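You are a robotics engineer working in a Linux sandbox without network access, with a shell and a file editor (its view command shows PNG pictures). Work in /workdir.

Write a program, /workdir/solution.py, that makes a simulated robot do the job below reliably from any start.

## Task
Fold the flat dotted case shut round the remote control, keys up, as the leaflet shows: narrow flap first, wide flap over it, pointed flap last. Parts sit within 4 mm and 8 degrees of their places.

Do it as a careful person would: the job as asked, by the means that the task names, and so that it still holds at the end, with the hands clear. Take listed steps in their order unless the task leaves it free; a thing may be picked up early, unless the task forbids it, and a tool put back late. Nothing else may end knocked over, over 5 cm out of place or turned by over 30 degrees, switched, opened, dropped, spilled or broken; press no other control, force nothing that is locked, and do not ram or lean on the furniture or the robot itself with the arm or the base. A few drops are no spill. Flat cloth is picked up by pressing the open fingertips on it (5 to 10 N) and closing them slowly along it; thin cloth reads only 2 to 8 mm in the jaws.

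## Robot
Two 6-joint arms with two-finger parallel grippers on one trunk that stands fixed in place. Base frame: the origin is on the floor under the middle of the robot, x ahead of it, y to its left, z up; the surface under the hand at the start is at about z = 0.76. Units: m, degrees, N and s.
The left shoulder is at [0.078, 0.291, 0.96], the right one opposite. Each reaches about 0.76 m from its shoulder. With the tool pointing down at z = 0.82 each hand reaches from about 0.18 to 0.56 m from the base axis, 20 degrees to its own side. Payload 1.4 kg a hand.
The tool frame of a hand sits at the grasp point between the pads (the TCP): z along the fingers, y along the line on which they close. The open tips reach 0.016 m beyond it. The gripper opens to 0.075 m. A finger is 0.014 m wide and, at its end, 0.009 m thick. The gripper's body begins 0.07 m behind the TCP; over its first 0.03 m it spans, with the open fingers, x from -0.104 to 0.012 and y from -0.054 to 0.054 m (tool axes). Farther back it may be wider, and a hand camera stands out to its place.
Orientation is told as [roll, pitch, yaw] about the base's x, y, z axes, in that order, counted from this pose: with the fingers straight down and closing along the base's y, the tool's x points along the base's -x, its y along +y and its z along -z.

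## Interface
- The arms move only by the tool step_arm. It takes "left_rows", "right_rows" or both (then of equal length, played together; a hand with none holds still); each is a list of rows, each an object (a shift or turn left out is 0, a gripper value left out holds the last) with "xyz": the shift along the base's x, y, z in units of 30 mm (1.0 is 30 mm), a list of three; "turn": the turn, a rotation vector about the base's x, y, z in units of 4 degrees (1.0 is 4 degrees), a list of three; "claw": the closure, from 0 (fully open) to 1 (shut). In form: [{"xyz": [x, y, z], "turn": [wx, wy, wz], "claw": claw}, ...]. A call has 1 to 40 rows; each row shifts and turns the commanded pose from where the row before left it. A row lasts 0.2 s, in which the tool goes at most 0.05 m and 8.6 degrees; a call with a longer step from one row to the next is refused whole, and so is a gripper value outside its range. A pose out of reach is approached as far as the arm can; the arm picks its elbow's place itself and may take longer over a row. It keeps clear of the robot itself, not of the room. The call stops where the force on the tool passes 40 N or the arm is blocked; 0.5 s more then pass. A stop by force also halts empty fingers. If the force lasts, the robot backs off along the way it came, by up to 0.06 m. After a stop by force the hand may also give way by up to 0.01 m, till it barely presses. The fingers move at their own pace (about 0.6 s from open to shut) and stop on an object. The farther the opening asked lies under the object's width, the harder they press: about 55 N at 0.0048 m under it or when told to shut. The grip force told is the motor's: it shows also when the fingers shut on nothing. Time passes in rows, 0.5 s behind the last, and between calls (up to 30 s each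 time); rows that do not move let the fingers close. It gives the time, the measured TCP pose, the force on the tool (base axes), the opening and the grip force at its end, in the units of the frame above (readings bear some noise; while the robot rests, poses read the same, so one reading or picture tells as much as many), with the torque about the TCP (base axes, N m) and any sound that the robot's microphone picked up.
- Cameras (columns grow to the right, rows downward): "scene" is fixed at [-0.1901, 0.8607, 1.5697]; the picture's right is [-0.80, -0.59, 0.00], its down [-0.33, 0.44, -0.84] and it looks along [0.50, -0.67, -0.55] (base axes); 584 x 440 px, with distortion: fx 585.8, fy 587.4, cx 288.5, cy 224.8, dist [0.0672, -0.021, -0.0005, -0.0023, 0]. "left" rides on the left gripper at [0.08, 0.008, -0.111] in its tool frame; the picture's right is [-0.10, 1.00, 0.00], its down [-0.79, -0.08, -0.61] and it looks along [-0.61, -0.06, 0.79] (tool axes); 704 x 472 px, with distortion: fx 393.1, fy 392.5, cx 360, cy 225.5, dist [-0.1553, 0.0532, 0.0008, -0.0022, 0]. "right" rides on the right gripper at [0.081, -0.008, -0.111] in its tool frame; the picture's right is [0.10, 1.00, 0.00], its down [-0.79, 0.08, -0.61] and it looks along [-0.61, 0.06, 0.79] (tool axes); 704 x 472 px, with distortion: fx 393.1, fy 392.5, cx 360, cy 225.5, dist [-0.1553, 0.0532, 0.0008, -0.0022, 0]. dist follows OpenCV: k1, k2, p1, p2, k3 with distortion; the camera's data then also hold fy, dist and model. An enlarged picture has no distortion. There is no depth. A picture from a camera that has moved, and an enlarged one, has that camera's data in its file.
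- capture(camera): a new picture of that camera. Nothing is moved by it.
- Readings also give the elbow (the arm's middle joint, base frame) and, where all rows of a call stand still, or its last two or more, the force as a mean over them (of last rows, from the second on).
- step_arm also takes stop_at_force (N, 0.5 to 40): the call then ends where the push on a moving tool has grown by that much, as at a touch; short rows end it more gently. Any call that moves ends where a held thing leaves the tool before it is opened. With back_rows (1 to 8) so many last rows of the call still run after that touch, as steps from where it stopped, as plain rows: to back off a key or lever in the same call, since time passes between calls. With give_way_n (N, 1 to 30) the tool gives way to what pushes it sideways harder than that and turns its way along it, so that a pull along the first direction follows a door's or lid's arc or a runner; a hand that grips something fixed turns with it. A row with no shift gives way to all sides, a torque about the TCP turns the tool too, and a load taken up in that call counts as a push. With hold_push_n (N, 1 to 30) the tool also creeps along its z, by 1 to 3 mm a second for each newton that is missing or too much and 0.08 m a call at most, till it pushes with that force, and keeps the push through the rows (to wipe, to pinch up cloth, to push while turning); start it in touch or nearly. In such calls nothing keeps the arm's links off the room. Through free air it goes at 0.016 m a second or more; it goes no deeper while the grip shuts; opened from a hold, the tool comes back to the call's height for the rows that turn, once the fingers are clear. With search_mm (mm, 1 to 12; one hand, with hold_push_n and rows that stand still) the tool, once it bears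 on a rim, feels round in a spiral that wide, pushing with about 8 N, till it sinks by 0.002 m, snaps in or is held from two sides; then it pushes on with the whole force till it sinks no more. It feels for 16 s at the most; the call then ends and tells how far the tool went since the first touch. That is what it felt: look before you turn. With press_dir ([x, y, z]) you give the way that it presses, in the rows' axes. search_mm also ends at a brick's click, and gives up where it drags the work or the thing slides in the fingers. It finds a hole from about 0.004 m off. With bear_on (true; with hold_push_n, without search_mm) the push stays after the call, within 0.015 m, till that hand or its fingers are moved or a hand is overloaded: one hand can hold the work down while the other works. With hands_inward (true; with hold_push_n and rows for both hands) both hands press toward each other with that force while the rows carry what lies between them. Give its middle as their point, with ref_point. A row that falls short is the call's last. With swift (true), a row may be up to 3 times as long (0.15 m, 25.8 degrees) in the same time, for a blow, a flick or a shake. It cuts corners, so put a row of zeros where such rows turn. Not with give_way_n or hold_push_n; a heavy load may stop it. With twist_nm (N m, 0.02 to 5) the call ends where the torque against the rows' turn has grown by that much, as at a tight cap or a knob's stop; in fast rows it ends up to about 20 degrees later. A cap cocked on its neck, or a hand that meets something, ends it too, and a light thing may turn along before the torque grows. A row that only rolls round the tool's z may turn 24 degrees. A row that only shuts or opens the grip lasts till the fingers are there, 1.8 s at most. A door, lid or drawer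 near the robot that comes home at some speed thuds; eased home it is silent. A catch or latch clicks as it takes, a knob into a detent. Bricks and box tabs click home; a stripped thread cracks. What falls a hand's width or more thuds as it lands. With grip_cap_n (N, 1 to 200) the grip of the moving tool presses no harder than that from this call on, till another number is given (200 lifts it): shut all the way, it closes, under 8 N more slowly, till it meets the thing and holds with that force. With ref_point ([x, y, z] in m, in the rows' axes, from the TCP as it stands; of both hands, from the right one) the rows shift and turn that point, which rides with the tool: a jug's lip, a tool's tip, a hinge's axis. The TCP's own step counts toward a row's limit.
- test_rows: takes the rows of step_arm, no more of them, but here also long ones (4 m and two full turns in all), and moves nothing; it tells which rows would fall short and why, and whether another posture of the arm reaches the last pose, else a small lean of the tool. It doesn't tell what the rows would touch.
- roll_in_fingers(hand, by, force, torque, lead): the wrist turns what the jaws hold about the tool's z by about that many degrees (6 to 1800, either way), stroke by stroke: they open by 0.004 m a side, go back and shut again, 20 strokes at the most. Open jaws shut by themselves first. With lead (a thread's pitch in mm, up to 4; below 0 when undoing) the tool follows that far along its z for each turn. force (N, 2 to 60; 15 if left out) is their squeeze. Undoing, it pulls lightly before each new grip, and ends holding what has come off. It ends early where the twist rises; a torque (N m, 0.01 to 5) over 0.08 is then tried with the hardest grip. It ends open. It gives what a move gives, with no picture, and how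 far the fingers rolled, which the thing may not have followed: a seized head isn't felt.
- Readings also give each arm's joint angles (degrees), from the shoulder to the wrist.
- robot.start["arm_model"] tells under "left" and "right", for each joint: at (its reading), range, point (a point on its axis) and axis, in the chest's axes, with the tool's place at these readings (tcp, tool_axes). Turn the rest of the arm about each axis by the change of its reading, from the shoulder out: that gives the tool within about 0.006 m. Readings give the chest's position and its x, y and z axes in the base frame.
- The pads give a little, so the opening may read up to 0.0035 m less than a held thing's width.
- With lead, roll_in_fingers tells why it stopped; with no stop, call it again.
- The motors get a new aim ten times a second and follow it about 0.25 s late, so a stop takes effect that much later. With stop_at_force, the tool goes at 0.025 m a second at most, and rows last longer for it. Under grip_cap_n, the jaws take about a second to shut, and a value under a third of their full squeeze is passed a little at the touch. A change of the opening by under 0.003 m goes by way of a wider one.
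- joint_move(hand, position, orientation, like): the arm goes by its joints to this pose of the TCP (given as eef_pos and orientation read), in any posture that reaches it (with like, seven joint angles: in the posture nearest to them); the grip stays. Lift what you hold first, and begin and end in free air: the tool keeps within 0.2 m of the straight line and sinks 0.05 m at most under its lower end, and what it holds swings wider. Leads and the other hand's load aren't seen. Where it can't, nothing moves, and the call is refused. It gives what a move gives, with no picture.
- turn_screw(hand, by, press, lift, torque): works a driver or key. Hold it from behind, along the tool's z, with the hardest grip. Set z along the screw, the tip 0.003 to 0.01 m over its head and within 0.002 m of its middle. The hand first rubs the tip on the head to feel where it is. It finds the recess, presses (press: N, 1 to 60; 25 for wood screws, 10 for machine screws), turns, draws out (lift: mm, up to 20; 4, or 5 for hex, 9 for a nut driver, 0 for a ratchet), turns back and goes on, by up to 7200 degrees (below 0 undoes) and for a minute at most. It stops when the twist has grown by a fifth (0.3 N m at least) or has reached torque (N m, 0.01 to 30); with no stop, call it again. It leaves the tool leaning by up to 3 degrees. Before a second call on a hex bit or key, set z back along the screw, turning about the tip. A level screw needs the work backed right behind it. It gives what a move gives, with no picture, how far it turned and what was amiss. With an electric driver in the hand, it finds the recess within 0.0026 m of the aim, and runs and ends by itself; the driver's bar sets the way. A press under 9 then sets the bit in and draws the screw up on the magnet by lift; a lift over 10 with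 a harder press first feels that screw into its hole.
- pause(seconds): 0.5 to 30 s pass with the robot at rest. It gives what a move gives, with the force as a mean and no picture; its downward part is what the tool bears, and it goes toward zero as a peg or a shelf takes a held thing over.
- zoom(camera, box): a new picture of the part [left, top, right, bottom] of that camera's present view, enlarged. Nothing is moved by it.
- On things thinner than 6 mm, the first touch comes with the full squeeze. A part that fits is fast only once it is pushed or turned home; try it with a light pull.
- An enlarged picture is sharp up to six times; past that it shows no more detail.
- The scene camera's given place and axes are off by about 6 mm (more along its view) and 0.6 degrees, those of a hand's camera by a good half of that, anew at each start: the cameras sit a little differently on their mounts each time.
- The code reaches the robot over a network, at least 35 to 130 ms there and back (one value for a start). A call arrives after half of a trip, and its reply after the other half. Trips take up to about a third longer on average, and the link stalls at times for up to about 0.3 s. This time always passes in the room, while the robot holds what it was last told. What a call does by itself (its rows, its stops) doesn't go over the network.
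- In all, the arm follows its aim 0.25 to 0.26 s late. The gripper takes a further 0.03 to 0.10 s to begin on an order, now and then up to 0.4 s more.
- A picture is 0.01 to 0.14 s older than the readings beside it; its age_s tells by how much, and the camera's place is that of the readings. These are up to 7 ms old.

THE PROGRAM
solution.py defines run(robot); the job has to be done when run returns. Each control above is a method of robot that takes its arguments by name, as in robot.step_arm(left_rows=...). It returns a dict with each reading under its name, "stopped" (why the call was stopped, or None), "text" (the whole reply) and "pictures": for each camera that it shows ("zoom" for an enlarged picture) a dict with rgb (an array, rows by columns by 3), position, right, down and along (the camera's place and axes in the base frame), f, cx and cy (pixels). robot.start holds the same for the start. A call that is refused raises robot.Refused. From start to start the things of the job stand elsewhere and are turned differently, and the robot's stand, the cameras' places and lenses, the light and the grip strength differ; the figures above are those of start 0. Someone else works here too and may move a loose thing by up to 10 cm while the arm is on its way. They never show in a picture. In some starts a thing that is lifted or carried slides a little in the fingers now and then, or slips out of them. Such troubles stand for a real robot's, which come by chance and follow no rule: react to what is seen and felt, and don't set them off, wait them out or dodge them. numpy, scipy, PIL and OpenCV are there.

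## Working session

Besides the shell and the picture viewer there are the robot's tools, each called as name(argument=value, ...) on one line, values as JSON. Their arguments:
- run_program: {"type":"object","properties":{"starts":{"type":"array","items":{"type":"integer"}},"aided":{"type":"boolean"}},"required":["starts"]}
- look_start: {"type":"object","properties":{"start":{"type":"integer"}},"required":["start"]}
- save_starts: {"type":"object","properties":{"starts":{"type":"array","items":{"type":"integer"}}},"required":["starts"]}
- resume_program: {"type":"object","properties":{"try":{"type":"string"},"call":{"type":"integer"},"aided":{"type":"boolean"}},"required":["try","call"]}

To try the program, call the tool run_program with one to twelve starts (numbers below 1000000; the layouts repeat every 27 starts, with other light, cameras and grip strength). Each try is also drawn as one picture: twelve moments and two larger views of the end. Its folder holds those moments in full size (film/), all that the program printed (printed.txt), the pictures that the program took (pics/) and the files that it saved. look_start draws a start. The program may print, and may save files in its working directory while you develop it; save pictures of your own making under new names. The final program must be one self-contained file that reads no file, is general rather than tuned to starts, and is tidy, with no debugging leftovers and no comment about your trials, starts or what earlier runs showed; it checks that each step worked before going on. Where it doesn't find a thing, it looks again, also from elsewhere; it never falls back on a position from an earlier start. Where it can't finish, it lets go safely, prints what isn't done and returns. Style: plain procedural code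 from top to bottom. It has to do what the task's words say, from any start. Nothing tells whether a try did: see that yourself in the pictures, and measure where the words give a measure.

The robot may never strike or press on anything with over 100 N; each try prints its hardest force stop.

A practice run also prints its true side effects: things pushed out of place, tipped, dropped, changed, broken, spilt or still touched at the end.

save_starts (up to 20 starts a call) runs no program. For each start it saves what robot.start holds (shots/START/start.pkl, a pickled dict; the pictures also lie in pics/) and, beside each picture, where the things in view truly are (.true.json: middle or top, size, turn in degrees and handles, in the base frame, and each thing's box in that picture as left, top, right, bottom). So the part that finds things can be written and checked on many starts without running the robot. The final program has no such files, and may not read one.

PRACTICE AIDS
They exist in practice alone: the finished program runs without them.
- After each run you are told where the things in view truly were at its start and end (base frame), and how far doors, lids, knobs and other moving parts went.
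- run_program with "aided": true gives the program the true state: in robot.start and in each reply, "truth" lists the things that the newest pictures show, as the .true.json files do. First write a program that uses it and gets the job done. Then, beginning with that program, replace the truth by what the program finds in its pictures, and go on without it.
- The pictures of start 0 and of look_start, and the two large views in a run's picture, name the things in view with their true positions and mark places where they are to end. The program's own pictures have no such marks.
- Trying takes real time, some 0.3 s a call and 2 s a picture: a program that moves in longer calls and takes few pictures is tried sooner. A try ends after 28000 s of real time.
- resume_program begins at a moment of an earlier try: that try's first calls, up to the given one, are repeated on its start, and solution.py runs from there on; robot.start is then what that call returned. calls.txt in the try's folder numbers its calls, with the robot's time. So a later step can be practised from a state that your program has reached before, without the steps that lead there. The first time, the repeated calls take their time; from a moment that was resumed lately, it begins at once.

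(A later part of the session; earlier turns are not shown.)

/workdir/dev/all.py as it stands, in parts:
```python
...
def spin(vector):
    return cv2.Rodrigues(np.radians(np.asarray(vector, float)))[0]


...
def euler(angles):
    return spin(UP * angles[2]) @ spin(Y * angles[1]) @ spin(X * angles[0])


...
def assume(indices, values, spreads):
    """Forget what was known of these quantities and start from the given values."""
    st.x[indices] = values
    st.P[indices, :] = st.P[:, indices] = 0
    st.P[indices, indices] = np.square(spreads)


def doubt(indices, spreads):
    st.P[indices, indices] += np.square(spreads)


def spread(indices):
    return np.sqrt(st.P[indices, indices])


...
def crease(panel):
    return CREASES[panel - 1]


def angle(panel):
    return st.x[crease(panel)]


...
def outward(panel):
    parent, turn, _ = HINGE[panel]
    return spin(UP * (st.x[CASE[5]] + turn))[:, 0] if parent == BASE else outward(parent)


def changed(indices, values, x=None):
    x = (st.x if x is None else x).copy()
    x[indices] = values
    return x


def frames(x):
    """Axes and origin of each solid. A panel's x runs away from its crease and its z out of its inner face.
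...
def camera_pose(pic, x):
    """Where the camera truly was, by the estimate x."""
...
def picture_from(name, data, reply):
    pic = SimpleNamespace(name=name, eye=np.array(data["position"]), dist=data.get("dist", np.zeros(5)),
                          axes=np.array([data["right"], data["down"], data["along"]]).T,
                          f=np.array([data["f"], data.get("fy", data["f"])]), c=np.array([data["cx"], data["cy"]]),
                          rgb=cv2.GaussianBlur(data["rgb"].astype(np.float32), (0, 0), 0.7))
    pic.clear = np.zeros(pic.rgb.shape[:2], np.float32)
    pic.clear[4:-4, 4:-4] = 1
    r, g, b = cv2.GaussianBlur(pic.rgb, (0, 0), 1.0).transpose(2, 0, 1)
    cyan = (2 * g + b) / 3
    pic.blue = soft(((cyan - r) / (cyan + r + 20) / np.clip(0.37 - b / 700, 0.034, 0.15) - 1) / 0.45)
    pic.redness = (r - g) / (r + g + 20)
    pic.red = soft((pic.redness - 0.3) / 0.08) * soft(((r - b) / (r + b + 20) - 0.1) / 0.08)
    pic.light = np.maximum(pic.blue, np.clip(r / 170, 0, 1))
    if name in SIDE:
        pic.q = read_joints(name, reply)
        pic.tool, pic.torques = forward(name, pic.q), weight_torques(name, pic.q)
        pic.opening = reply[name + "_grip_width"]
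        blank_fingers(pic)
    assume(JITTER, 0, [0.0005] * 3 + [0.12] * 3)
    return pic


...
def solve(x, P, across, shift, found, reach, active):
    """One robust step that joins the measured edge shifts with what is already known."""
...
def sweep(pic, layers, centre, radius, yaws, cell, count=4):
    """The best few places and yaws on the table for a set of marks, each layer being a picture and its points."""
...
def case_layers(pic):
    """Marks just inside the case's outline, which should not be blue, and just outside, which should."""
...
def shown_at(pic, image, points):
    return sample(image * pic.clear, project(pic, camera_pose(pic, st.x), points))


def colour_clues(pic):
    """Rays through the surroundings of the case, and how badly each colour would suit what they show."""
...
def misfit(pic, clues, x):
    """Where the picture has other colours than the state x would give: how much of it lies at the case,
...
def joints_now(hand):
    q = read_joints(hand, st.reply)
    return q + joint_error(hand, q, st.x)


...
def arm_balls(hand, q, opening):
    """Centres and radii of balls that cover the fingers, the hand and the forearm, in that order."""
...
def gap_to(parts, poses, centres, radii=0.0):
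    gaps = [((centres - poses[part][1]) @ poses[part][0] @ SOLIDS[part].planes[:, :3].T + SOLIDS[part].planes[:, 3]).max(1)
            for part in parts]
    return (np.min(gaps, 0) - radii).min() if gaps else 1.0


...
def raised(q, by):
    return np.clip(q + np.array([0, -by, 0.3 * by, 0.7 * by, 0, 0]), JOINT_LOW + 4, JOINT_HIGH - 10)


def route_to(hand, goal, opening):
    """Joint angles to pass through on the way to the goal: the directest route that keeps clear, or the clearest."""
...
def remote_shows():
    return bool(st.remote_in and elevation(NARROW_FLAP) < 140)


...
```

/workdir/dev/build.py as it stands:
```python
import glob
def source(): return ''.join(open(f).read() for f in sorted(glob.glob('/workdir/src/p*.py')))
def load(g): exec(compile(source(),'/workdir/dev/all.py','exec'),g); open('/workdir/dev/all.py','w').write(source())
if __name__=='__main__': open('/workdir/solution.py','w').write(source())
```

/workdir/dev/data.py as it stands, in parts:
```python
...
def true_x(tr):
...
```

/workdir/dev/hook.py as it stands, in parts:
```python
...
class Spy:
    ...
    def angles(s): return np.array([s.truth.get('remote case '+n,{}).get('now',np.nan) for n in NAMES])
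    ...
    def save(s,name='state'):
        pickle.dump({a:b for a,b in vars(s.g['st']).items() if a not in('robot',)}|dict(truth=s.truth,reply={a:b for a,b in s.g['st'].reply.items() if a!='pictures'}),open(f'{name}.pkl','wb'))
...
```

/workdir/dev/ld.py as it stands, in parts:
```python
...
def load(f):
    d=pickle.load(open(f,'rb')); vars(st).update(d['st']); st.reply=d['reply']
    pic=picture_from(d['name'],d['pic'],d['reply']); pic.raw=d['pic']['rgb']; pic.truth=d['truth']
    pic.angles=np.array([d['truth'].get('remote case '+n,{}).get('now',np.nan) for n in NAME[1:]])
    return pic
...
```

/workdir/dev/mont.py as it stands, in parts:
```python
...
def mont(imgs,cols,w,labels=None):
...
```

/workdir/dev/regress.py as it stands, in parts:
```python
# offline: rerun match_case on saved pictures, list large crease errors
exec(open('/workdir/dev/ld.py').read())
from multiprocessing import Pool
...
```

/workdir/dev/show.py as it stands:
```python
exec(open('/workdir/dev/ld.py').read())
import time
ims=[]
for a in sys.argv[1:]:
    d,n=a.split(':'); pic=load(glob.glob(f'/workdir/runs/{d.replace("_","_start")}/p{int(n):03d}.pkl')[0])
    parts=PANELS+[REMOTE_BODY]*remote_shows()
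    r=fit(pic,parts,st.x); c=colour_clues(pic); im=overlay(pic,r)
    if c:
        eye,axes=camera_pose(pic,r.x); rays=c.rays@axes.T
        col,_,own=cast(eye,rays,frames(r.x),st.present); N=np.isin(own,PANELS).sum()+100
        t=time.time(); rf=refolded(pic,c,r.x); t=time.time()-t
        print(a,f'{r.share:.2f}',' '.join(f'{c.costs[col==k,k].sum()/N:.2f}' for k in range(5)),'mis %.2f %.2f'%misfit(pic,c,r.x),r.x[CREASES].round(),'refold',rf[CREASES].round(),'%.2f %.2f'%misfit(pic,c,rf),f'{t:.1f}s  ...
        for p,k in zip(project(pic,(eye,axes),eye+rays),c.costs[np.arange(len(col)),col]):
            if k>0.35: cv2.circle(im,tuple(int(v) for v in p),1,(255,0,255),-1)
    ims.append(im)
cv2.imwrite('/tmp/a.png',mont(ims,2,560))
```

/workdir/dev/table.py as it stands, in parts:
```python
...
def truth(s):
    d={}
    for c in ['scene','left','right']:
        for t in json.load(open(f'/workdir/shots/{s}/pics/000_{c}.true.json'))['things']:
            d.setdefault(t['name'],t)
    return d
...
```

```bash
cd /workdir && dev/C 033_start18 'push narrow flap 180' 'Setback' | cut -c1-170 | head -60; grep -h "plan squeeze" runs/0{29,30,33}*/log.txt
```

```text
/workdir/runs/033_start18
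#195 t1001 > push narrow flap 180 0.012
  #196 l 12 T 90 63 92 20 13 9 13 c 385,85,-119 r 2,1,4,0 F [ 0.  0. -0.] w 0.2
#197 case l True 0.93 n67 mis 0.03 f2 E 91 63 92 20 14 9 13 c 396,89,241 r 1.1,1.9,3.1,-0.2
   plan fold the narrow flap: left ease 1.00 cost 0.50 q [ 41.  16. 134.   0.  96. -79.]
  #203 l 9 T 90 85 92 20 13 9 13 c 385,85,-119 r 2,1,4,0 F [-0.  0.  0.] w 0.2
     miss(case axes) [0.1452 3.1609 3.9259]
#206 case l True 0.85 n105 mis 0.04 f2 E 91 85 91 20 14 9 13 c 397,91,241 r 1.1,1.9,3.1,-0.2
#206 t1027 > push narrow flap 180 0.012
#208 case l True 0.79 n61 mis 0.03 f2 E 91 85 91 20 14 9 13 c 397,91,241 r 1.1,1.9,3.1,-0.2
   plan fold the narrow flap: left ease 1.00 cost 0.50 q [ 41.  18. 133.  -0.  96. -79.]
  #209 l 14 T 90 88 92 20 13 9 13 c 385,85,-119 r 2,1,4,0 F [-2.  1. -0.] w 0.1
  #210 l 2 T 90 89 92 20 13 9 13 c 385,85,-119 r 2,1,4,0 F [ 0. -1.  1.] w 0.1
  #214 l 8 T 99 84 92 20 13 9 13 c 385,85,-119 r 2,1,4,0 F [ 0. -0.  2.] w 0.1
     miss(case axes) [0.3905 2.3123 1.3808]
#217 case l True 0.82 n112 mis 0.04 f1 E 98 84 91 20 14 10 13 c 397,89,242 r 1.1,1.9,3.1,-0.2
#217 t1054 > push narrow flap 182.60335312977236 0.028
#219 case l None  mis 0.05 f1 E 98 84 91 20 14 10 13 c 397,89,242 r 1.1,1.9,3.1,-0.2
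   plan fold the narrow flap: left ease 0.95 cost 0.00 q [ 39.  27. 112.  32.  92. -79.]
     miss(case axes) [1.8492 6.0632 3.7375]
#228 case l True 0.78 n139 mis 0.03 f2 E 99 84 91 21 14 10 13 c 396,89,242 r 1.1,1.9,3.1,-0.2
#228 t1078 > push narrow flap 182.87356642401141 0.028
#230 case l None  mis 0.05 f1 E 99 84 91 21 14 10 13 c 396,89,242 r 1.1,1.9,3.1,-0.2
   plan fold the narrow flap: left ease 0.92 cost 0.00 q [ 40.  27. 112.  32.  92. -79.]
  #236 l 7 T 101 81 92 20 13 9 13 c 385,85,-119 r 2,1,4,0 F [-0.  0. -0.] w 0.1
     miss(case axes) [0.6405 6.014  3.4876]
#239 case l True 0.79 n142 mis 0.04 f2 E 101 81 91 21 14 10 13 c 395,88,242 r 1.1,1.9,3.1,-0.2
#239 t1101 > push narrow flap 181.68694633003923 0.028
#241 case l None  mis 0.06 f1 E 101 81 91 21 14 10 13 c 395,88,242 r 1.1,1.9,3.1,-0.2
   plan fold the narrow flap: left ease 0.85 cost 0.00 q [ 40.  27. 112.  32.  92. -79.]
  #247 l 7 T 101 82 92 20 13 9 13 c 385,85,-119 r 2,1,4,0 F [ 2. -1. -0.] w 0.0
     miss(case axes) [1.1889 4.3852 3.3447]
#250 case l True 0.84 n150 mis 0.04 f2 E 101 81 91 21 14 10 13 c 395,89,242 r 1.1,1.9,3.1,-0.2
#250 t1122 > push narrow flap 181.82319925721623 0.028
#252 case l None  mis 0.05 f1 E 101 81 91 21 14 10 13 c 395,89,242 r 1.1,1.9,3.1,-0.2
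   plan fold the narrow flap: left ease 0.84 cost 0.00 q [ 40.  27. 112.  32.  92. -79.]
  #257 l 7 T 102 81 92 20 13 9 13 c 385,85,-119 r 2,1,4,0 F [ 2. -1. -0.] w 0.0
     miss(case axes) [0.1336 4.2961 3.2133]
#260 case l True 0.77 n139 mis 0.03 f1 E 101 80 91 21 15 10 12 c 395,88,242 r 1.1,1.9,3.1,-0.2
PRINT Setback: the narrow side leans in
   plan squeeze the sides: left ease 1.00 cost 0.00 q [17. 34. 98. 48. 90. 59.]
   plan squeeze the sides: left ease 1.00 cost 0.00 q [ 50.  51.  68.  61.  90. -92.]
   plan squeeze the sides: left ease 1.00 cost 0.00 q [24. 48. 74. 58. 90. 64.]
   plan squeeze the sides: left ease 1.00 cost 0.20 q [ 33.  45.  78.  45.  88. -11.]
   plan squeeze the sides: right ease 1.00 cost 0.20 q [ 36.  53.  63.  52.  88. -10.]
   plan squeeze the sides: left ease 1.00 cost 0.00 q [28. 49. 73. 58. 90. 72.]
   plan squeeze the sides: left ease 1.00 cost 0.00 q [17. 36. 95. 49. 90. 58.]
   plan squeeze the sides: left ease 1.00 cost 0.00 q [ 45.  42.  84.  53.  90. -79.]
   plan squeeze the sides: left ease 1.00 cost 0.00 q [29. 47. 75. 57. 90. 64.]
   plan squeeze the sides: left ease 1.00 cost 0.00 q [ 48.  46.  79.  56.  90. -11.]
   plan squeeze the sides: left ease 1.00 cost 0.20 q [ 35.  52.  66.  56. 101.  63.]
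   plan squeeze the sides: right ease 1.00 cost 0.21 q [39. 59. 54. 56. 92. 10.]
   plan squeeze the sides: right ease 1.00 cost 0.20 q [36. 56. 58. 54. 88. -9.]
```

```bash
cd /workdir && dev/C 033_start21 'push short end' | grep -v miss | cut -c1-150 | head -70 | grep -E "case|>" ; dev/C 033_start19 'push narrow side' | grep -E "case|>|PRINT" | cut -c1-150 | head -52
```

```text
#174 t765 > push short end 97 0.005
#177 case l True 0.76 n29 mis 0.03 f2 E 90 91 92 88 14 9 12 c 463,-5,226 r -0.8,1.1,3.0,-0.5
#186 case l True 0.88 n70 mis 0.05 f2 E 90 91 89 88 97 9 12 c 464,-2,227 r -0.8,1.1,3.0,-0.5
#186 t808 > push pointed flap 74 0.012
#189 case r True 0.58 n55 mis 0.09 f5 E 105 105 89 104 97 1 6 c 459,-3,227 r -0.8,1.1,3.0,-0.5
#198 case r True 0.88 n85 mis 0.05 f2 E 103 105 88 103 97 2 89 c 461,-3,228 r -0.8,1.1,3.0,-0.5
#198 t859 > carry pointed flap 55
#201 case l True 0.88 n66 mis 0.02 f1 E 102 105 87 103 97 2 89 c 462,-3,228 r -0.8,1.1,3.0,-0.5
#212 case l True 0.95 n117 mis 0.04 f2 E 98 106 87 94 66 55 54 c 460,-3,228 r -0.8,1.1,3.0,-0.5
#212 t906 > push head end 97 0.005
#215 case r True 0.85 n97 mis 0.03 f2 E 94 106 88 94 66 55 54 c 460,-3,228 r -0.8,1.1,3.0,-0.5
#224 case r True 0.94 n45 mis 0.04 f1 E 94 106 88 94 66 90 53 c 460,-3,228 r -0.8,1.1,3.0,-0.5
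#224 t940 > push pointed flap 180 0.02
#226 case r True 0.95 n71 mis 0.04 f1 E 93 106 89 93 65 90 53 c 461,-5,228 r -0.8,1.1,3.0,-0.5
#232 case r True 0.98 n94 mis 0.04 f2 E 93 106 87 93 65 90 90 c 461,-4,228 r -0.8,1.1,3.0,-0.5
#235 case l True 0.80 n82 mis 0.04 f1 E 92 106 88 92 63 91 89 c 460,-6,228 r -0.8,1.1,3.0,-0.5
#238 case r True 0.89 n48 mis 0.04 f1 E 91 106 88 91 63 92 88 c 460,-5,228 r -0.8,1.1,3.0,-0.5
#238 t987 > push short end 97 0.005
#241 case l True 0.80 n35 mis 0.04 f2 E 91 106 88 91 64 92 88 c 461,-6,228 r -0.8,1.1,3.0,-0.5
#250 case l True 0.98 n84 mis 0.03 f2 E 91 106 89 91 63 92 88 c 459,-6,228 r -0.8,1.1,3.0,-0.5
#250 t1018 > push short end 97 0.005
#252 case l True 0.93 n40 mis 0.03 f1 E 91 106 89 91 63 91 88 c 461,-5,228 r -0.8,1.1,3.0,-0.5
#261 case l True 1.00 n70 mis 0.05 f2 E 91 106 88 91 91 91 89 c 459,-6,228 r -0.8,1.1,3.0,-0.5
#263 case l True 1.00 n77 mis 0.03 f2 E 91 106 89 91 91 91 89 c 459,-6,228 r -0.8,1.1,3.0,-0.5
#266 case r True 0.90 n44 mis 0.04 f1 E 91 106 89 90 91 91 89 c 460,-6,228 r -0.8,1.1,3.0,-0.5
PRINT The case is shut.
#121 t599 > push narrow side 86 0.005
#124 case l True 0.85 n60 mis 0.05 f2 E 49 60 105 27 14 9 13 c 444,25,208 r 0.8,-0.1,3.0,0.2
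     miss(case axes) [ 0.3278 -3.8668 -1.2692]
#131 case l True 0.80 n75 mis 0.05 f2 E 85 60 102 27 14 8 13 c 446,24,209 r 0.8,-0.1,3.0,0.2
#131 t639 > push narrow flap 175.49415605325635 0.012
#134 case r True 0.95 n150 mis 0.02 f5 E 71 61 101 30 18 12 10 c 445,25,209 r 0.8,-0.1,3.0,0.2
#137 case l None  mis 0.06 f1 E 71 61 101 30 18 12 10 c 445,25,209 r 0.8,-0.1,3.0,0.2
#141 case l True 0.86 n61 mis 0.02 f1 E 70 61 101 30 17 10 11 c 446,25,209 r 0.7,-0.3,3.0,0.1
#145 case l None  mis 0.08 f1 E 70 61 101 30 17 10 11 c 446,25,209 r 0.7,-0.3,3.0,0.1
     miss(case axes) [ 0.1115 -1.0326  0.5417]
#150 case l True 0.90 n76 mis 0.02 f5 E 70 104 89 49 15 9 12 c 445,24,208 r 0.7,-0.3,3.0,0.1
#150 t746 > push narrow side 90 0.0234
#152 case l True 1.00 n52 mis 0.02 f2 E 70 104 89 49 14 9 12 c 445,24,208 r 0.7,-0.3,3.0,0.1
     miss(case axes) [-1.8202 -2.6784  0.8254]
#161 case l True 0.86 n89 mis 0.04 f1 E 84 103 88 48 13 9 12 c 450,22,208 r 0.7,-0.3,3.0,0.1
#161 t787 > push narrow side 90 0.0234
#163 case l True 0.88 n36 mis 0.03 f2 E 84 103 88 48 13 9 12 c 450,23,208 r 0.7,-0.3,3.0,0.1
     miss(case axes) [ -1.9604 -11.0128   0.9127]
#172 case l True 0.84 n93 mis 0.03 f2 E 86 103 87 49 13 9 12 c 449,23,208 r 0.7,-0.3,3.0,0.1
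#172 t819 > push wide flap 176.6185078769667 0.012
#176 case l True 1.00 n44 mis 0.02 f4 E 90 102 86 49 11 9 12 c 447,23,208 r 0.7,-0.3,3.0,0.1
     miss(case axes) [-0.6222  1.6509  0.78  ]
#185 case l True 0.86 n73 mis 0.03 f2 E 86 99 88 92 12 9 12 c 450,23,208 r 0.7,-0.3,3.0,0.1
#185 t863 > squeeze
#187 case l True 0.81 n38 mis 0.02 f2 E 86 98 88 92 13 8 12 c 449,23,208 r 0.7,-0.3,3.0,0.1
     miss(case axes) [0.2942 2.7254 1.7324]
#197 case l True 0.85 n67 mis 0.03 f1 E 86 98 88 92 13 8 12 c 449,22,208 r 0.7,-0.3,3.0,0.1
#197 t888 > push short end 97 0.005
#201 case l True 0.69 n22 mis 0.02 f5 E 87 97 88 108 13 9 12 c 448,22,208 r 0.7,-0.3,3.0,0.1
     miss(case axes) [-1.4607 -0.896  -2.2216]
#212 case l True 0.92 n101 mis 0.03 f1 E 88 97 86 95 92 9 12 c 445,22,208 r 0.7,-0.3,3.0,0.1
#212 t931 > push pointed flap 74 0.012
#214 case l True 0.80 n74 mis 0.03 f2 E 86 96 85 96 90 9 12 c 447,18,209 r 0.7,-0.3,3.0,0.1
     miss(case axes) [0.8918 0.2157 2.1102]
#223 case l True 0.94 n110 mis 0.03 f1 E 85 95 86 96 91 9 65 c 449,20,209 r 0.7,-0.3,3.0,0.1
#223 t958 > carry pointed flap 55
#225 case l True 0.83 n76 mis 0.02 f1 E 85 95 86 95 91 9 65 c 448,19,209 r 0.7,-0.3,3.0,0.1
     miss(case axes) [-0.029  -0.0683  0.8801]
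#236 case l True 0.80 n93 mis 0.04 f2 E 85 95 85 96 91 57 51 c 449,22,210 r 0.7,-0.3,3.0,0.1
#236 t992 > push head end 97 0.005
#240 case l True 0.94 n30 mis 0.06 f5 E 89 95 88 95 91 57 53 c 447,18,209 r 0.7,-0.3,3.0,0.1
     miss(case axes) [ 0.8156  0.6433 -0.8397]
#248 case l True 0.96 n71 mis 0.03 f1 E 89 95 86 95 91 89 52 c 450,22,210 r 0.7,-0.3,3.0,0.1
#248 t1034 > push pointed flap 179.4137138448528 0.02
#251 case r True 0.88 n74 mis 0.04 f2 E 83 93 87 95 91 89 53 c 448,23,209 r 0.8,-0.3,3.0,0.1
     miss(case axes) [ 0.3482 -1.4128  3.5912]
#260 case r True 0.93 n53 mis 0.04 f2 E 77 93 87 95 91 90 90 c 448,21,209 r 0.8,-0.3,3.0,0.1
#263 case l True 0.99 n66 mis 0.03 f2 E 77 93 87 95 91 90 90 c 447,20,209 r 0.8,-0.3,3.0,0.1
#266 case r True 1.00 n57 mis 0.04 f2 E 76 94 87 95 91 90 90 c 447,20,209 r 0.8,-0.3,3.0,0.1
#266 t1094 > squeeze
#268 case r True 0.96 n46 mis 0.05 f5 E 81 94 96 95 99 90 90 c 452,20,209 r 0.8,-0.3,3.0,0.1
     miss(case axes) [-0.8143 -0.6916 -2.0814]
```

```bash
cd /workdir && python3 dev/show.py 033_19:131 033_21:186 033_21:189 033_19:260
```

```text
033_19:131 0.79 0.05 0.00 0.02 0.00 0.00 mis 0.05 0.04 [ 86.  60. 102.  27.  14.   8.  13.] refold [ 76.  52. 102.  27.  14.   8.  13.] 0.03 0.03 1.2s true [ 71.  59. 103.  27.  14.   8.  13.]
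033_21:186 0.88 0.05 0.00 0.03 0.00 0.00 mis 0.05 0.04 [90. 91. 89. 88. 97.  9. 12.] refold [90. 91. 88. 80. 97.  9. 12.] 0.05 0.04 1.2s true [90. 93. 92. 89. 64.  6. 13.]
033_21:189 0.57 0.12 0.04 0.01 0.03 0.00 mis 0.19 0.13 [90. 91. 89. 88. 97.  8. 11.] refold [100.  96.  88. 104.  97.   0.   0.] 0.11 0.09 2.1s true [90. 93. 92. 89. 64.  6. 13.]
033_19:260 0.81 0.03 0.00 0.01 0.00 0.00 mis 0.05 0.02 [80. 91. 87. 95. 91. 89. 90.] refold [84. 95. 87. 91. 91. 89. 90.] 0.04 0.02 1.8s true [91. 93. 90. 90. 90. 91. 89.]
```

View /tmp/a.png

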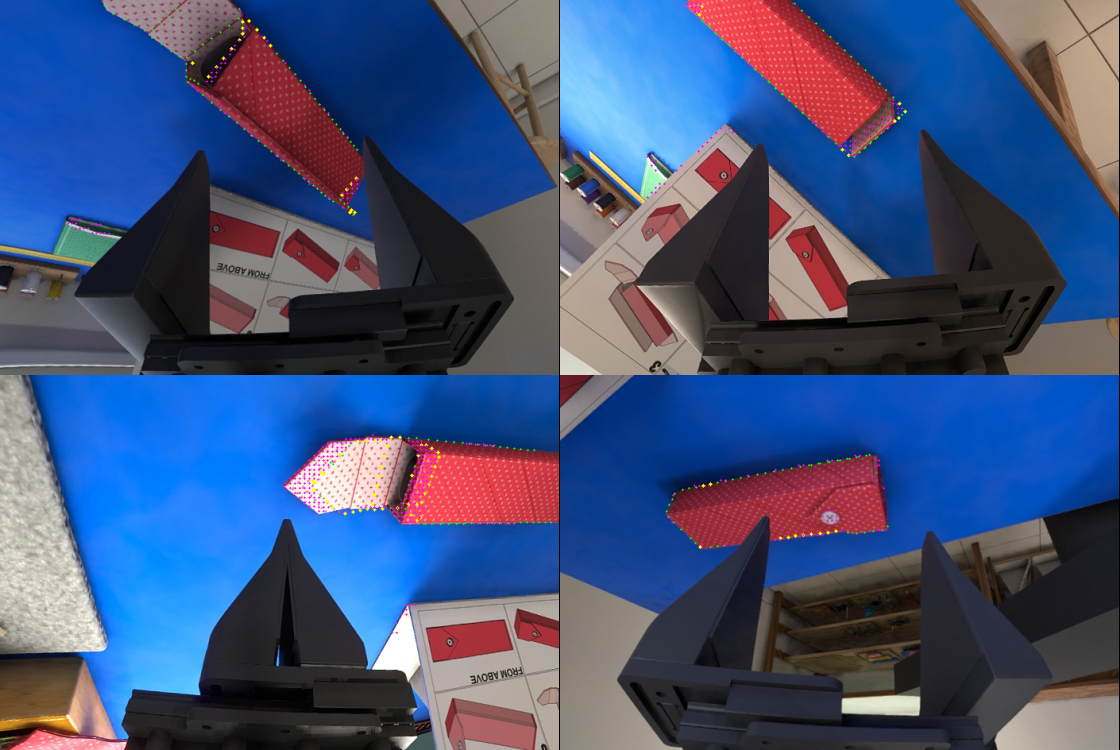

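```bash
cd /workdir && cat > dev/multi.py <<'EOF'
exec(open('/workdir/dev/ld.py').read())
import time
for a in sys.argv[1:]:
    d,n,k=a.split(':'); pic=load(glob.glob(f'/workdir/runs/{d.replace("_","_start")}/p{int(n):03d}.pkl')[0])
    parts=PANELS+[REMOTE_BODY]*remote_shows(); c=colour_clues(pic); print(a,'true',pic.angles.round(),'prior',st.x[CREASES].round(),'sd',spread(CREASES).round(),spread(CASE[:2])*1000)
    if k=='u': starts=[changed(CASE[:3],st.x[:3]+outward(HEAD_END)*s) for s in (0,-0.01,0.01,0.02)]
    else: starts=[changed(crease(int(k)),angle(int(k))+s) for s in (0,-12,-24,-36,10)]
    for x in starts:
        t=time.time(); r=fit(pic,parts,x); t=time.time()-t
        print('   ',r.x[CREASES].round(),((r.x-st.x)[:3]@euler(st.x[3:6])*1000).round(),f'share {r.share:.2f} n{r.met.sum()} miss {(r.seen-r.met).sum()} mis %.3f %.3f'%misfit(pic,c,r.x),f'chi {(r.x-st.x)@np.linalg.solve(st.P,r.x-st.x):.0f} {t:.1f}s')
EOF
python3 dev/multi.py 033_19:131:1 033_21:186:5 033_21:189:u 033_19:260:1; cat dev/regress.py
```

```text
033_19:131:1 true [ 71.  59. 103.  27.  14.   8.  13.] prior [ 86.  60. 105.  27.  14.   9.  13.] sd [10.  3.  4.  3.  2.  2.  2.] [4.2 4.2]
    [ 86.  60. 102.  27.  14.   8.  13.] [-2.  2.  0.] share 0.79 n74 miss 20 mis 0.050 0.043 chi 1 0.5s
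    [ 68.  61. 103.  27.  14.   8.  14.] [-2.  3.  0.] share 0.72 n50 miss 19 mis 0.036 0.033 chi 4 0.4s
    [ 70.  62. 102.  28.  14.   8.  13.] [-2.  2.  0.] share 0.77 n55 miss 16 mis 0.030 0.030 chi 4 0.4s
    [ 54.  59. 102.  27.  14.   8.  14.] [-2.  2.  0.] share 0.47 n63 miss 70 mis 0.266 0.166 chi 12 0.4s
    [ 69.  61. 102.  28.  14.   8.  13.] [-2.  2.  0.] share 0.85 n52 miss 9 mis 0.041 0.037 chi 5 0.4s
033_21:186:5 true [90. 93. 92. 89. 64.  6. 13.] prior [90. 91. 92. 88. 97.  9. 12.] sd [4. 3. 4. 2. 9. 3. 3.] [4.2 4.2]
    [90. 91. 89. 88. 97.  9. 12.] [-3. -2.  0.] share 0.88 n70 miss 10 mis 0.055 0.044 chi 2 0.4s
    [90. 91. 89. 88. 97.  9. 12.] [-3. -2.  0.] share 0.89 n71 miss 9 mis 0.055 0.045 chi 2 0.4s
    [90. 91. 89. 88. 97.  9. 12.] [-3. -2.  0.] share 0.88 n70 miss 10 mis 0.055 0.044 chi 2 0.4s
    [90. 91. 89. 88. 92.  9. 12.] [-1. -2. -0.] share 0.89 n66 miss 8 mis 0.051 0.041 chi 1 0.4s
    [90. 91. 89. 88. 97.  9. 12.] [-3. -2.  0.] share 0.89 n71 miss 9 mis 0.055 0.045 chi 2 0.4s
033_21:189:u true [90. 93. 92. 89. 64.  6. 13.] prior [90. 91. 89. 88. 97.  9. 12.] sd [4. 3. 1. 2. 1. 3. 3.] [1.6 1.6]
    [90. 91. 89. 88. 97.  8. 11.] [-1. -1. -0.] share 0.57 n59 miss 45 mis 0.188 0.135 chi 2 0.4s
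    [90. 91. 89. 88. 97. 13. 12.] [-10.  -2.   0.] share 0.65 n63 miss 34 mis 0.241 0.204 chi 171 0.4s
    [90. 91. 89. 88. 97.  7. 13.] [16. -2. -0.] share 0.93 n100 miss 7 mis 0.024 0.023 chi 455 0.4s
    [90. 91. 89. 88. 97.  7. 13.] [16. -2. -0.] share 0.92 n99 miss 9 mis 0.024 0.023 chi 464 0.4s
033_19:260:1 true [91. 93. 90. 90. 90. 91. 89.] prior [83. 93. 87. 95. 91. 89. 90.] sd [4. 5. 4. 4. 2. 2. 9.] [4.2 4.2]
    [80. 91. 87. 95. 91. 89. 90.] [ 0.  1. -0.] share 0.81 n46 miss 11 mis 0.046 0.022 chi 1 0.4s
    [75. 93. 87. 95. 91. 90. 90.] [ 1.  2. -0.] share 0.98 n57 miss 1 mis 0.040 0.019 chi 4 0.4s
    [79. 91. 87. 95. 91. 89. 90.] [ 0.  1. -0.] share 0.89 n51 miss 6 mis 0.043 0.020 chi 1 0.4s
    [72. 94. 87. 95. 91. 89. 91.] [ 0.  1. -0.] share 0.98 n60 miss 1 mis 0.042 0.020 chi 7 0.4s
    [83. 93. 85. 93. 91. 89. 91.] [-0.  1. -0.] share 0.97 n56 miss 2 mis 0.041 0.020 chi 1 0.4s
# offline: rerun match_case on saved pictures, list large crease errors
exec(open('/workdir/dev/ld.py').read())
from multiprocessing import Pool
def one(f):
    try:
        pic=load(f)
        if pic.name=='scene' or np.isnan(pic.angles).any() or st.holding: return None
        if not hasattr(st,'bare'): st.bare=st.free>0; st.seen_by=None
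        b=st.x[CREASES].copy(); r=match_case(pic)
        return f[14:],r,b,st.x[CREASES].copy(),pic.angles,spread(CREASES)
    except Exception as e: return f[14:],'ERR '+repr(e),0*np.ones(7),0*np.ones(7),0*np.ones(7),0*np.ones(7)
fs=sorted(f for p in sys.argv[1:] for f in glob.glob(f'/workdir/runs/{p}*/p*.pkl'))
cv2.setNumThreads(1)
with Pool(3) as p: R=[r for r in p.map(one,fs,4) if r]
print(len(R),'pictures; True',sum(r[1] is True for r in R),'False',sum(r[1] is False for r in R),'None',sum(r[1] is None for r in R))
for f,r,b,e,t,s in R:
    err=abs(e-t); 
    if t[2]+t[3]>150: err[1]=0
    if r not in(True,None) or r and err.max()>7 : print(f,r,b.round(),'->',e.round(),'T',t.round())
```

```bash
cd /workdir && dev/L 033_start21 | awk '/push short end/{p=1} /push pointed|PRINT/{p=0} p' | cut -c1-150; for r in 029_start6 030_start10 029_start9; do dev/L $r | awk '/push short end/{p=1} /push pointed|PRINT/{p=0} p' | grep -E "plan|miss|F \[" | cut -c1-130 | awk '!s[$5$6$7$8$9$10$11$12$13]++'; done
```

```text
#174 t765 > push short end 97 0.005
  #175 r 13 T 90 93 92 89 14 8 13 c 472,5,762,-133,t0 r -1,1,4,0,t0 F [ 1. -1.  1.] w 74.5
  #176 l 16 T 90 93 92 89 14 8 13 c 472,5,762,-133,t0 r -1,1,4,0,t0 F [-2.  0.  0.] w 0.0
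#177 case l True 0.76 n29 mis 0.03 f2 E 90 91 92 88 14 9 12 c 463,-5,226 r -0.8,1.1,3.0,-0.5 | T 90 93 92 89 14 8 13 c 472,5,762,-133,t0 r -1,1,4,0,t0
   plan fold the short end: left ease 1.00 cost 0.42 q [15. 67. 50. 53. 78. 62.]
  #178 l 13 T 90 93 92 89 14 8 13 c 472,5,762,-133,t0 r -1,1,4,0,t0 F [ 1. -0.  1.] w 0.0
  #179 l 2 T 90 93 92 89 14 8 13 c 472,5,762,-133,t0 r -1,1,4,0,t0 F [0. 0. 1.] w 0.0
  #180 l 2 T 90 93 92 89 14 8 13 c 472,5,762,-133,t0 r -1,1,4,0,t0 F [1. 1. 2.] w 0.0
  #181 l 2 T 90 93 92 89 14 8 13 c 472,5,762,-133,t0 r -1,1,4,0,t0 F [0. 1. 3.] w 0.0
  #182 l 2 T 90 93 92 89 14 8 13 c 472,5,762,-133,t0 r -1,1,4,0,t0 F [2. 2. 2.] w 0.0
  #183 l 18 T 90 93 92 89 69 6 13 c 463,-4,762,-132,t0 r -1,1,4,0,t0 F [ 0. -0.  0.] w 0.0
     miss(case axes) [-0.274  -5.8608 -7.0453]
  #184 l 9 T 90 93 92 89 64 6 13 c 463,-4,762,-132,t0 r -1,1,4,0,t0 F [ 1. -0. -1.] w 0.0
  #185 l 9 T 90 93 92 89 64 6 13 c 463,-4,762,-132,t0 r -1,1,4,0,t0 F [ 2. -1.  0.] w 74.6
#186 case l True 0.88 n70 mis 0.05 f2 E 90 91 89 88 97 9 12 c 464,-2,227 r -0.8,1.1,3.0,-0.5 | T 90 93 92 89 64 6 13 c 463,-4,762,-132,t0 r -1,1,4,0,t
#238 t987 > push short end 97 0.005
  #239 r 22 T 90 94 91 89 64 91 89 c 470,5,762,-131,t0 r -1,1,4,0,t0 F [-1. -0. -0.] w 75.0
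  #240 l 16 T 90 94 91 89 64 91 89 c 470,5,762,-131,t0 r -1,1,4,0,t0 F [-3.  0.  0.] w 0.1
#241 case l True 0.80 n35 mis 0.04 f2 E 91 106 88 91 64 92 88 c 461,-6,228 r -0.8,1.1,3.0,-0.5 | T 90 94 91 89 64 91 89 c 470,5,762,-131,t0 r -1,1,4,0
   plan fold the short end: left ease 0.85 cost 0.26 q [13. 68. 47. 59. 70. 64.]
  #242 l 11 T 90 94 91 89 64 91 89 c 470,5,762,-131,t0 r -1,1,4,0,t0 F [3. 0. 0.] w 0.1
  #243 l 2 T 90 94 91 89 64 91 89 c 470,5,762,-131,t0 r -1,1,4,0,t0 F [ 0. -1. -0.] w 0.1
  #244 l 2 T 90 94 91 89 64 91 89 c 470,5,762,-131,t0 r -1,1,4,0,t0 F [-0.  0. -1.] w 0.1
  #245 l 2 T 90 94 91 89 64 91 89 c 470,5,762,-131,t0 r -1,1,4,0,t0 F [-0.  0.  1.] w 0.1
  #246 l 2 T 90 94 91 89 64 91 89 c 470,5,762,-131,t0 r -1,1,4,0,t0 F [ 0.  0. -1.] w 0.1
  #247 l 9 T 90 94 91 89 64 91 89 c 470,5,762,-131,t0 r -1,1,4,0,t0 F [ 3. -1. -1.] w 0.1
     miss(case axes) [-2.2485  0.7709  7.5375]
  #248 l 8 T 90 94 91 89 64 91 89 c 470,5,762,-131,t0 r -1,1,4,0,t0 F [-0. -0.  0.] w 0.1
  #249 l 9 T 90 94 91 89 64 91 89 c 470,5,762,-131,t0 r -1,1,4,0,t0 F [ 2. -0.  0.] w 75.1
#250 case l True 0.98 n84 mis 0.03 f2 E 91 106 89 91 63 92 88 c 459,-6,228 r -0.8,1.1,3.0,-0.5 | T 90 94 91 89 64 91 89 c 470,5,762,-131,t0 r -1,1,4,0
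#250 t1018 > push short end 97 0.005
  #251 l 9 T 90 94 91 89 64 91 89 c 470,5,762,-131,t0 r -1,1,4,0,t0 F [-1. -0.  0.] w 0.0
#252 case l True 0.93 n40 mis 0.03 f1 E 91 106 89 91 63 91 88 c 461,-5,228 r -0.8,1.1,3.0,-0.5 | T 90 94 91 89 64 91 89 c 470,5,762,-131,t0 r -1,1,4,0
   plan fold the short end: left ease 0.83 cost 0.25 q [13. 68. 46. 59. 70. 64.]
  #253 l 11 T 90 94 91 89 64 91 89 c 470,5,762,-131,t0 r -1,1,4,0,t0 F [ 2. -1.  0.] w 0.0
  #254 l 2 T 90 94 91 89 64 91 89 c 470,5,762,-131,t0 r -1,1,4,0,t0 F [ 0. -0.  0.] w 0.0
  #255 l 2 T 90 94 91 89 64 91 89 c 470,5,762,-131,t0 r -1,1,4,0,t0 F [-1.  0.  0.] w 0.0
  #256 l 2 T 90 94 91 89 64 91 89 c 470,5,762,-131,t0 r -1,1,4,0,t0 F [ 4. -0. -0.] w 0.0
  #257 l 2 T 90 94 91 89 64 91 89 c 470,5,762,-131,t0 r -1,1,4,0,t0 F [ 1. -1. -1.] w 0.0
  #258 l 8 T 90 94 91 89 91 91 89 c 470,5,762,-131,t0 r -1,1,4,0,t0 F [2. 1. 0.] w 0.0
     miss(case axes) [-2.4445 -0.0392 -0.595 ]
  #259 l 7 T 90 94 91 89 91 91 89 c 470,5,762,-131,t0 r 0,1,4,0,t0 F [ 1. -0.  0.] w 0.0
  #260 l 9 T 90 94 91 89 91 91 89 c 470,5,762,-131,t0 r 0,1,4,0,t0 F [ 2. -1. -0.] w 74.6
#261 case l True 1.00 n70 mis 0.05 f2 E 91 106 88 91 91 91 89 c 459,-6,228 r -0.8,1.1,3.0,-0.5 | T 90 94 91 89 91 91 89 c 470,5,762,-131,t0 r 0,1,4,0,
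  #262 l 2 T 90 94 91 89 91 91 89 c 470,5,762,-131,t0 r 0,1,4,0,t0 F [ 2. -2.  0.] w 74.6
#263 case l True 1.00 n77 mis 0.03 f2 E 91 106 89 91 91 91 89 c 459,-6,228 r -0.8,1.1,3.0,-0.5 | T 90 94 91 89 91 91 89 c 470,5,762,-131,t0 r 0,1,4,0,
  #264 l 13 T 90 94 91 89 91 91 89 c 470,5,762,-131,t0 r 0,1,4,0,t0 F [1. 1. 0.] w 74.6
  #265 r 22 T 90 94 91 89 91 91 89 c 470,5,762,-131,t0 r 0,1,4,0,t0 F [-1.  0. -0.] w 75.0
#266 case r True 0.90 n44 mis 0.04 f1 E 91 106 89 90 91 91 89 c 460,-6,228 r -0.8,1.1,3.0,-0.5 | T 90 94 91 89 91 91 89 c 470,5,762,-131,t0 r 0,1,4,0,
  #199 l 9 T 92 92 90 90 7 10 13 c 403,-34,762,38,t0 r -0,1,4,0,t0 F [-1.  2.  0.] w 0.0
   plan fold the short end: left ease 1.00 cost 0.23 q [ 67.  58.  65.  57.  90. -75.]
  #205 l 23 T 92 92 90 90 8 10 13 c 403,-33,762,38,t0 r -1,1,4,0,t0 F [-0. -1.  0.] w 0.0
     miss(case axes) [-0.569   2.7544 -3.788 ]
  #188 l 3 T 89 95 90 90 14 9 13 c 437,63,762,-135,t0 r 2,2,4,0,t0 F [ 1. -1.  0.] w 0.3
   plan fold the short end: left ease 1.00 cost 0.32 q [ 7. 61. 62. 51. 73. 54.]
  #196 l 21 T 89 95 90 90 83 9 13 c 435,61,762,-135,t0 r 2,2,4,0,t0 F [ 1. -1.  0.] w 0.3
     miss(case axes) [-1.9457 -0.8522 -3.2132]
  #197 l 8 T 89 95 90 90 88 9 13 c 435,61,762,-135,t0 r 2,2,4,0,t0 F [ 1.  1. -1.] w 0.3
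  #170 r 13 T 94 90 91 90 14 10 13 c 471,-13,762,-134,t0 r 2,1,4,0,t0 F [ 1. -1.  1.] w 74.4
   plan fold the short end: left ease 0.95 cost 0.32 q [14. 71. 42. 58. 74. 62.]
  #177 l 21 T 94 90 91 90 88 10 13 c 469,-15,762,-134,t0 r 1,1,4,0,t0 F [ 2. -1. -0.] w 0.1
     miss(case axes) [-1.107   0.5073 -2.1285]
  #178 l 7 T 94 90 91 90 89 10 13 c 469,-15,762,-134,t0 r 1,1,4,0,t0 F [ 1. -0. -1.] w 0.1
```

```bash
cd /workdir && cat > dev/views.py <<'EOF'
exec(open('/workdir/dev/ld.py').read())
from multiprocessing import Pool
def one(f):
    d=pickle.load(open(f,'rb')); A=np.array([d['truth'].get('remote case '+n,{}).get('now',np.nan) for n in NAME[1:]])
    if d['name']=='scene' or np.isnan(A).any() or d['reply'][d['name']+'_grip_width']<0.07: return []
    todo=[]
    if A[0]>70 and A[1]<70: todo.append(NARROW_SIDE)
    if A[2]>70 and A[3]<40: todo.append(WIDE_SIDE)
    if A[4]>60: todo.append(SHORT_END)
    if A[5]>70: todo.append(HEAD_END)
    if not todo: return []
    pic=load(f)
    if not hasattr(st,'bare'): st.bare=st.free>0; st.seen_by=None
    parts=PANELS+[REMOTE_BODY]*remote_shows(); assume(CREASES,A,0.5); doubt(CASE[PLANAR],[0.004,0.004,2]); P0=st.P.copy()
    r=fit(pic,parts,st.x)
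    if r.share<0.75: return []
    x0=changed(CASE,r.x[CASE]); out=[]; eye,ax=camera_pose(pic,x0)
    for p in todo:
        errs=[]
        for s in (14,-10):
            st.x=changed(crease(p),A[p-1]+s,x0); st.x[:3]+=outward(p)*0.003*np.sign(s); st.P=P0.copy(); doubt(CREASES,1.5); doubt(crease(p),9)
            r=fit(pic,parts,st.x); errs.append(r.x[crease(p)]-A[p-1])
        hinge=frames(x0)[p][1]; sight=(hinge-eye)/norm(hinge-eye)
        out.append((p,sight@outward(p),sight[2],*errs,np.sqrt(r.P[crease(p),crease(p)])))
    return out
fs=sorted(f for p in sys.argv[1:] for f in glob.glob(f'/workdir/runs/{p}*/p*.pkl'))
cv2.setNumThreads(1)
with Pool(2) as p: R=np.array([a for r in p.map(one,fs,4) for a in r])
np.save('/tmp/views.npy',R)
for p in (1,3,5,6):
    for lo,hi in ((-1,-0.5),(-0.5,-0.3),(-0.3,-0.1),(-0.1,0.1),(0.1,0.3),(0.3,1)):
        r=R[(R[:,0]==p)&(R[:,1]>=lo)&(R[:,1]<hi)]
        if len(r): print(NAME[p],lo,hi,'n',len(r),'rms',np.sqrt((r[:,3:5]**2).mean(0)),'bad>5',(abs(r[:,3:5])>5).sum(0),'sd',np.median(r[:,5]).round(1))
EOF
time python3 dev/views.py 029 030 033
```

```text
narrow side -0.5 -0.3 n 5 rms [1.6 1.3] bad>5 [0 0] sd 0.8
narrow side -0.3 -0.1 n 11 rms [4.8 0.8] bad>5 [1 0] sd 0.8
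narrow side -0.1 0.1 n 5 rms [1.1 1.9] bad>5 [0 0] sd 0.8
narrow side 0.1 0.3 n 1 rms [2.7 3.8] bad>5 [0 0] sd 1.3
narrow side 0.3 1 n 1 rms [14. 10.] bad>5 [1 1] sd 9.1
wide side -1 -0.5 n 1 rms [3.3 3. ] bad>5 [0 0] sd 0.8
wide side -0.5 -0.3 n 8 rms [4.6 0.6] bad>5 [1 0] sd 0.9
wide side -0.3 -0.1 n 6 rms [6.8 0.7] bad>5 [2 0] sd 0.8
wide side -0.1 0.1 n 11 rms [9.4 1.1] bad>5 [6 0] sd 0.6
wide side 0.1 0.3 n 37 rms [2.3 2.3] bad>5 [1 1] sd 0.8
wide side 0.3 1 n 45 rms [11.8  3.2] bad>5 [34  1] sd 0.8
short end -0.5 -0.3 n 3 rms [13.8  0.6] bad>5 [3 0] sd 3.0
short end -0.3 -0.1 n 7 rms [11.   6.1] bad>5 [5 3] sd 1.7
short end -0.1 0.1 n 9 rms [13.1  3.5] bad>5 [8 2] sd 1.4
short end 0.1 0.3 n 6 rms [13.9  2.1] bad>5 [6 0] sd 1.7
short end 0.3 1 n 64 rms [12.6  4.3] bad>5 [58 15] sd 3.0
head end -1 -0.5 n 1 rms [2.8 0.5] bad>5 [0 0] sd 1.8
head end -0.5 -0.3 n 3 rms [1.5 0.5] bad>5 [0 0] sd 1.4
head end -0.3 -0.1 n 10 rms [8. 2.] bad>5 [3 0] sd 1.5
head end -0.1 0.1 n 27 rms [8.3 2.8] bad>5 [10  4] sd 1.9
head end 0.1 0.3 n 3 rms [6.3 1.1] bad>5 [1 0] sd 1.3
head end 0.3 1 n 39 rms [10.7  4.1] bad>5 [27 10] sd 2.0
real	2m56.474s
user	5m36.865s
sys	0m3.866s
```

```bash
cd /workdir && cat > /tmp/t.py <<'EOF'
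exec(open('/workdir/dev/ld.py').read())
pic=load('/workdir/runs/033_start21/p189.pkl'); clues=colour_clues(pic)
yaws = st.x[CASE[5]] + np.arange(-48, 49, 4)
for place in sweep(pic, case_layers(pic), st.x[CASE], 0.14, yaws, 0.005):
    x=changed(CASE[PLANAR], place); print((x-st.x)[:3]@euler(st.x[3:6])*1000,(x-st.x)[5],np.array(misfit(pic,clues,x))*100)
x=changed(CASE[:3],st.x[:3]+outward(HEAD_END)*0.016); print(np.array(misfit(pic,clues,x))*100)
L=case_layers(pic)
for s in (0,0.005,0.01,0.016,0.02,0.03):
  for v in (0,-0.003):
    p=st.x[:3]+outward(HEAD_END)*s+outward(WIDE_SIDE)*v
    print(s,v,[float(shown_at(pic,im,p+pts@spin(UP*st.x[5]).T).mean().round(2)) for im,pts in L])
EOF
python3 /tmp/t.py
```

```text
[45.8 -5.  -0.1] 0.0 [27.2 24.6]
[ 3.4 -3.6 -0. ] 0.0 [16.8 12.5]
[88.2 -6.3 -0.1] 0.0 [54.1 57.4]
[-35.6  -5.9   0. ] 0.0 [40.4 34.6]
[10.5  8.3]
0 0 [0.7400000095367432, 0.019999999552965164]
0 -0.003 [0.7400000095367432, 0.15000000596046448]
0.005 0 [0.7599999904632568, 0.029999999329447746]
0.005 -0.003 [0.7699999809265137, 0.20000000298023224]
0.01 0 [0.7900000214576721, 0.029999999329447746]
0.01 -0.003 [0.7799999713897705, 0.25]
0.016 0 [0.8199999928474426, 0.09000000357627869]
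0.016 -0.003 [0.8100000023841858, 0.25999999046325684]
0.02 0 [0.8299999833106995, 0.07000000029802322]
0.02 -0.003 [0.8299999833106995, 0.2800000011920929]
0.03 0 [0.7599999904632568, 0.05999999865889549]
0.03 -0.003 [0.7599999904632568, 0.27000001072883606]
```

```bash
cd /workdir && cat > dev/leaf.py <<'EOF'
import pickle,glob,sys,numpy as np
for d in sorted(f for p in sys.argv[1:] for f in glob.glob(f'/workdir/runs/{p}*')):
    last={}
    for f in sorted(glob.glob(d+'/p*.pkl')):
        T=pickle.load(open(f,'rb'))['truth']
        for k,t in T.items():
            if 'remote c' in k: continue
            c=np.array(t.get('centre',[0,0,0]))
            if k in last and np.linalg.norm(c-last[k][0])>0.0012: print(d[14:],k,last[k][1],'->',f[-7:-4],((c-last[k][0])*1000).round())
            last[k]=(c,f[-7:-4])
EOF
python3 dev/leaf.py 029 030 033
```

```text
033_start11 leaflet 053 -> 056 [ 3. -3.  0.]
```

```bash
cd /workdir && dev/L 033_start11 | sed -n '/^#53 t/,/#58/p' | cut -c1-140; cat > /tmp/t.py <<'EOF'
exec(open('/workdir/dev/ld.py').read())
pic=load('/workdir/runs/033_start11/p053.pkl'); print(st.x[LEAFLET]*[1000,1000,1000,1,1,1],pic.truth['leaflet'], st.x[:3]*1000, data.true_x(pic.truth)[:3]*1000)
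print(joints_now('right'),joints_now('left'))
p2=load('/workdir/runs/033_start11/p056.pkl'); g=joints_now('left'); print(g)
pic=load('/workdir/runs/033_start11/p053.pkl'); S=frames(st.x)
for hand,goal in (('right',PARKED['right']),('left',g)):
    route=route_to(hand,goal,0.066); print(hand,route)
    for a,b in zip([joints_now(hand)]+route,route):
        out=[]
        for q in np.linspace(a,b,12):
            c,r=arm_balls(hand,q,0.066); gs=[gap_to([LEAFLET_BODY],S,c[i:i+1],r[i:i+1]) for i in range(len(c))]; out.append((round(min(gs)*1000),len(c)-int(np.argmin(gs))))
        print(out)
cv2.imwrite('/tmp/a.png',mont([pic.raw[...,::-1],p2.raw[...,::-1]],2,560))
EOF
python3 /tmp/t.py
```

```text
#53 t292 > carry_remote
  #54 r 15 T 12 14 10 14 13 13 14 c 353,80,762,65,t0 r -100,-218,1,71,t0 F [ 0. -0.  1.] w 74.7
  #55 l 21 T 12 14 10 14 13 13 14 c 353,80,762,65,t0 r -100,-218,1,71,t0 F [-1.  1. -0.] w 65.6
#56 case l None  mis 0.00 f1 E 12 14 10 12 13 14 13 c 354,81,65 r -100.4,-218.4,0.3,70.9 | T 12 14 10 14 13 13 14 c 353,80,762,65,t0 r -100,
#56 remote l True 0.97 n37  f1 E 12 14 10 12 13 14 13 c 354,81,65 r -100.5,-217.9,0.3,70.8 | T 12 14 10 14 13 13 14 c 353,80,762,65,t0 r -10
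   plan pick up the remote: left ease 1.00 cost 0.55 q [41. 61. 63. 20. 89. -2.]
  #57 l 12 T 12 14 10 14 13 13 14 c 353,80,762,65,t0 r -100,-218,1,71,t0 F [0. 0. 0.] w 65.6
  #58 l 2 T 12 14 10 14 13 13 14 c 353,80,762,65,t0 r -100,-218,1,71,t0 F [0. 0. 0.] w 65.6
[485.  209.2 760.   -0.   -0.  185.5] {'name': 'leaflet', 'centre': [0.582, 0.2, 0.893], 'size': [0.42, 0.193, 0.265], 'yaw': -85.0, 'tilt': 0, 'foot_top_z': [0.76, 1.025]} [353.7  80.6 760.1] [353.  80. 760.]
[ 28.3  34.   85.7  53.2 107.7  67. ] [-23.9  -6.3 106.4  80.2  89.2 -23. ]
[40.9 57.4 56.7 30.2 87.1 -1.9]
right [array([-21.9,  -6.6, 106.2,  80.3,  90. , -21.9])]
[(80, 108), (107, 104), (134, 72), (162, 72), (190, 72), (216, 72), (238, 72), (258, 72), (283, 17), (296, 70), (314, 22), (319, 23)]
left [array([40.9, 57.4, 56.7, 30.2, 87.1, -1.9])]
[(248, 23), (208, 23), (169, 23), (131, 23), (97, 23), (68, 23), (43, 106), (18, 106), (1, 106), (-2, 100), (5, 104), (38, 80)]
```

```bash
cd /workdir && cat >> /tmp/t.py <<'EOF'
hand='left'; start=joints_now(hand); goal=g
routes = [[goal]] + [[raised(start, by), raised(goal, by), goal] for by in (10, 20)]
routes += [[raised(start, 15), np.r_[q[0], PARKED[hand][1:4], q[4:]], raised(goal, 15), goal] for q in (start, goal)]
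for route in routes:
    M=[]
    for a,b in zip([start]+route,route):
        for q in np.linspace(a,b,15):
            c,r=arm_balls(hand,q,0.066); idle,ir=PARKED_BALLS['right']
            M.append([gap_to([LEAFLET_BODY],S,c,r),(c[:,0]-r)[:-5].min()-CHEST_X,(norm(c[BODY,None]-idle,axis=2)-r[BODY,None]-ir).min()-0.02])
    print(np.min(M,0)*1000,np.array(M[0])*1000)
EOF
python3 /tmp/t.py | tail -5
```

```text
[ -2.1 -30.3 237.3] [248.2 -30.3 482.6]
[ 38.2 -56.2 222.1] [248.2 -30.3 482.6]
[ 38.2 -86.3 220.1] [248.2 -30.3 482.6]
[ 38.2 -71.3 220.1] [248.2 -30.3 482.6]
[ 38.2 -71.3 220.1] [248.2 -30.3 482.6]
```

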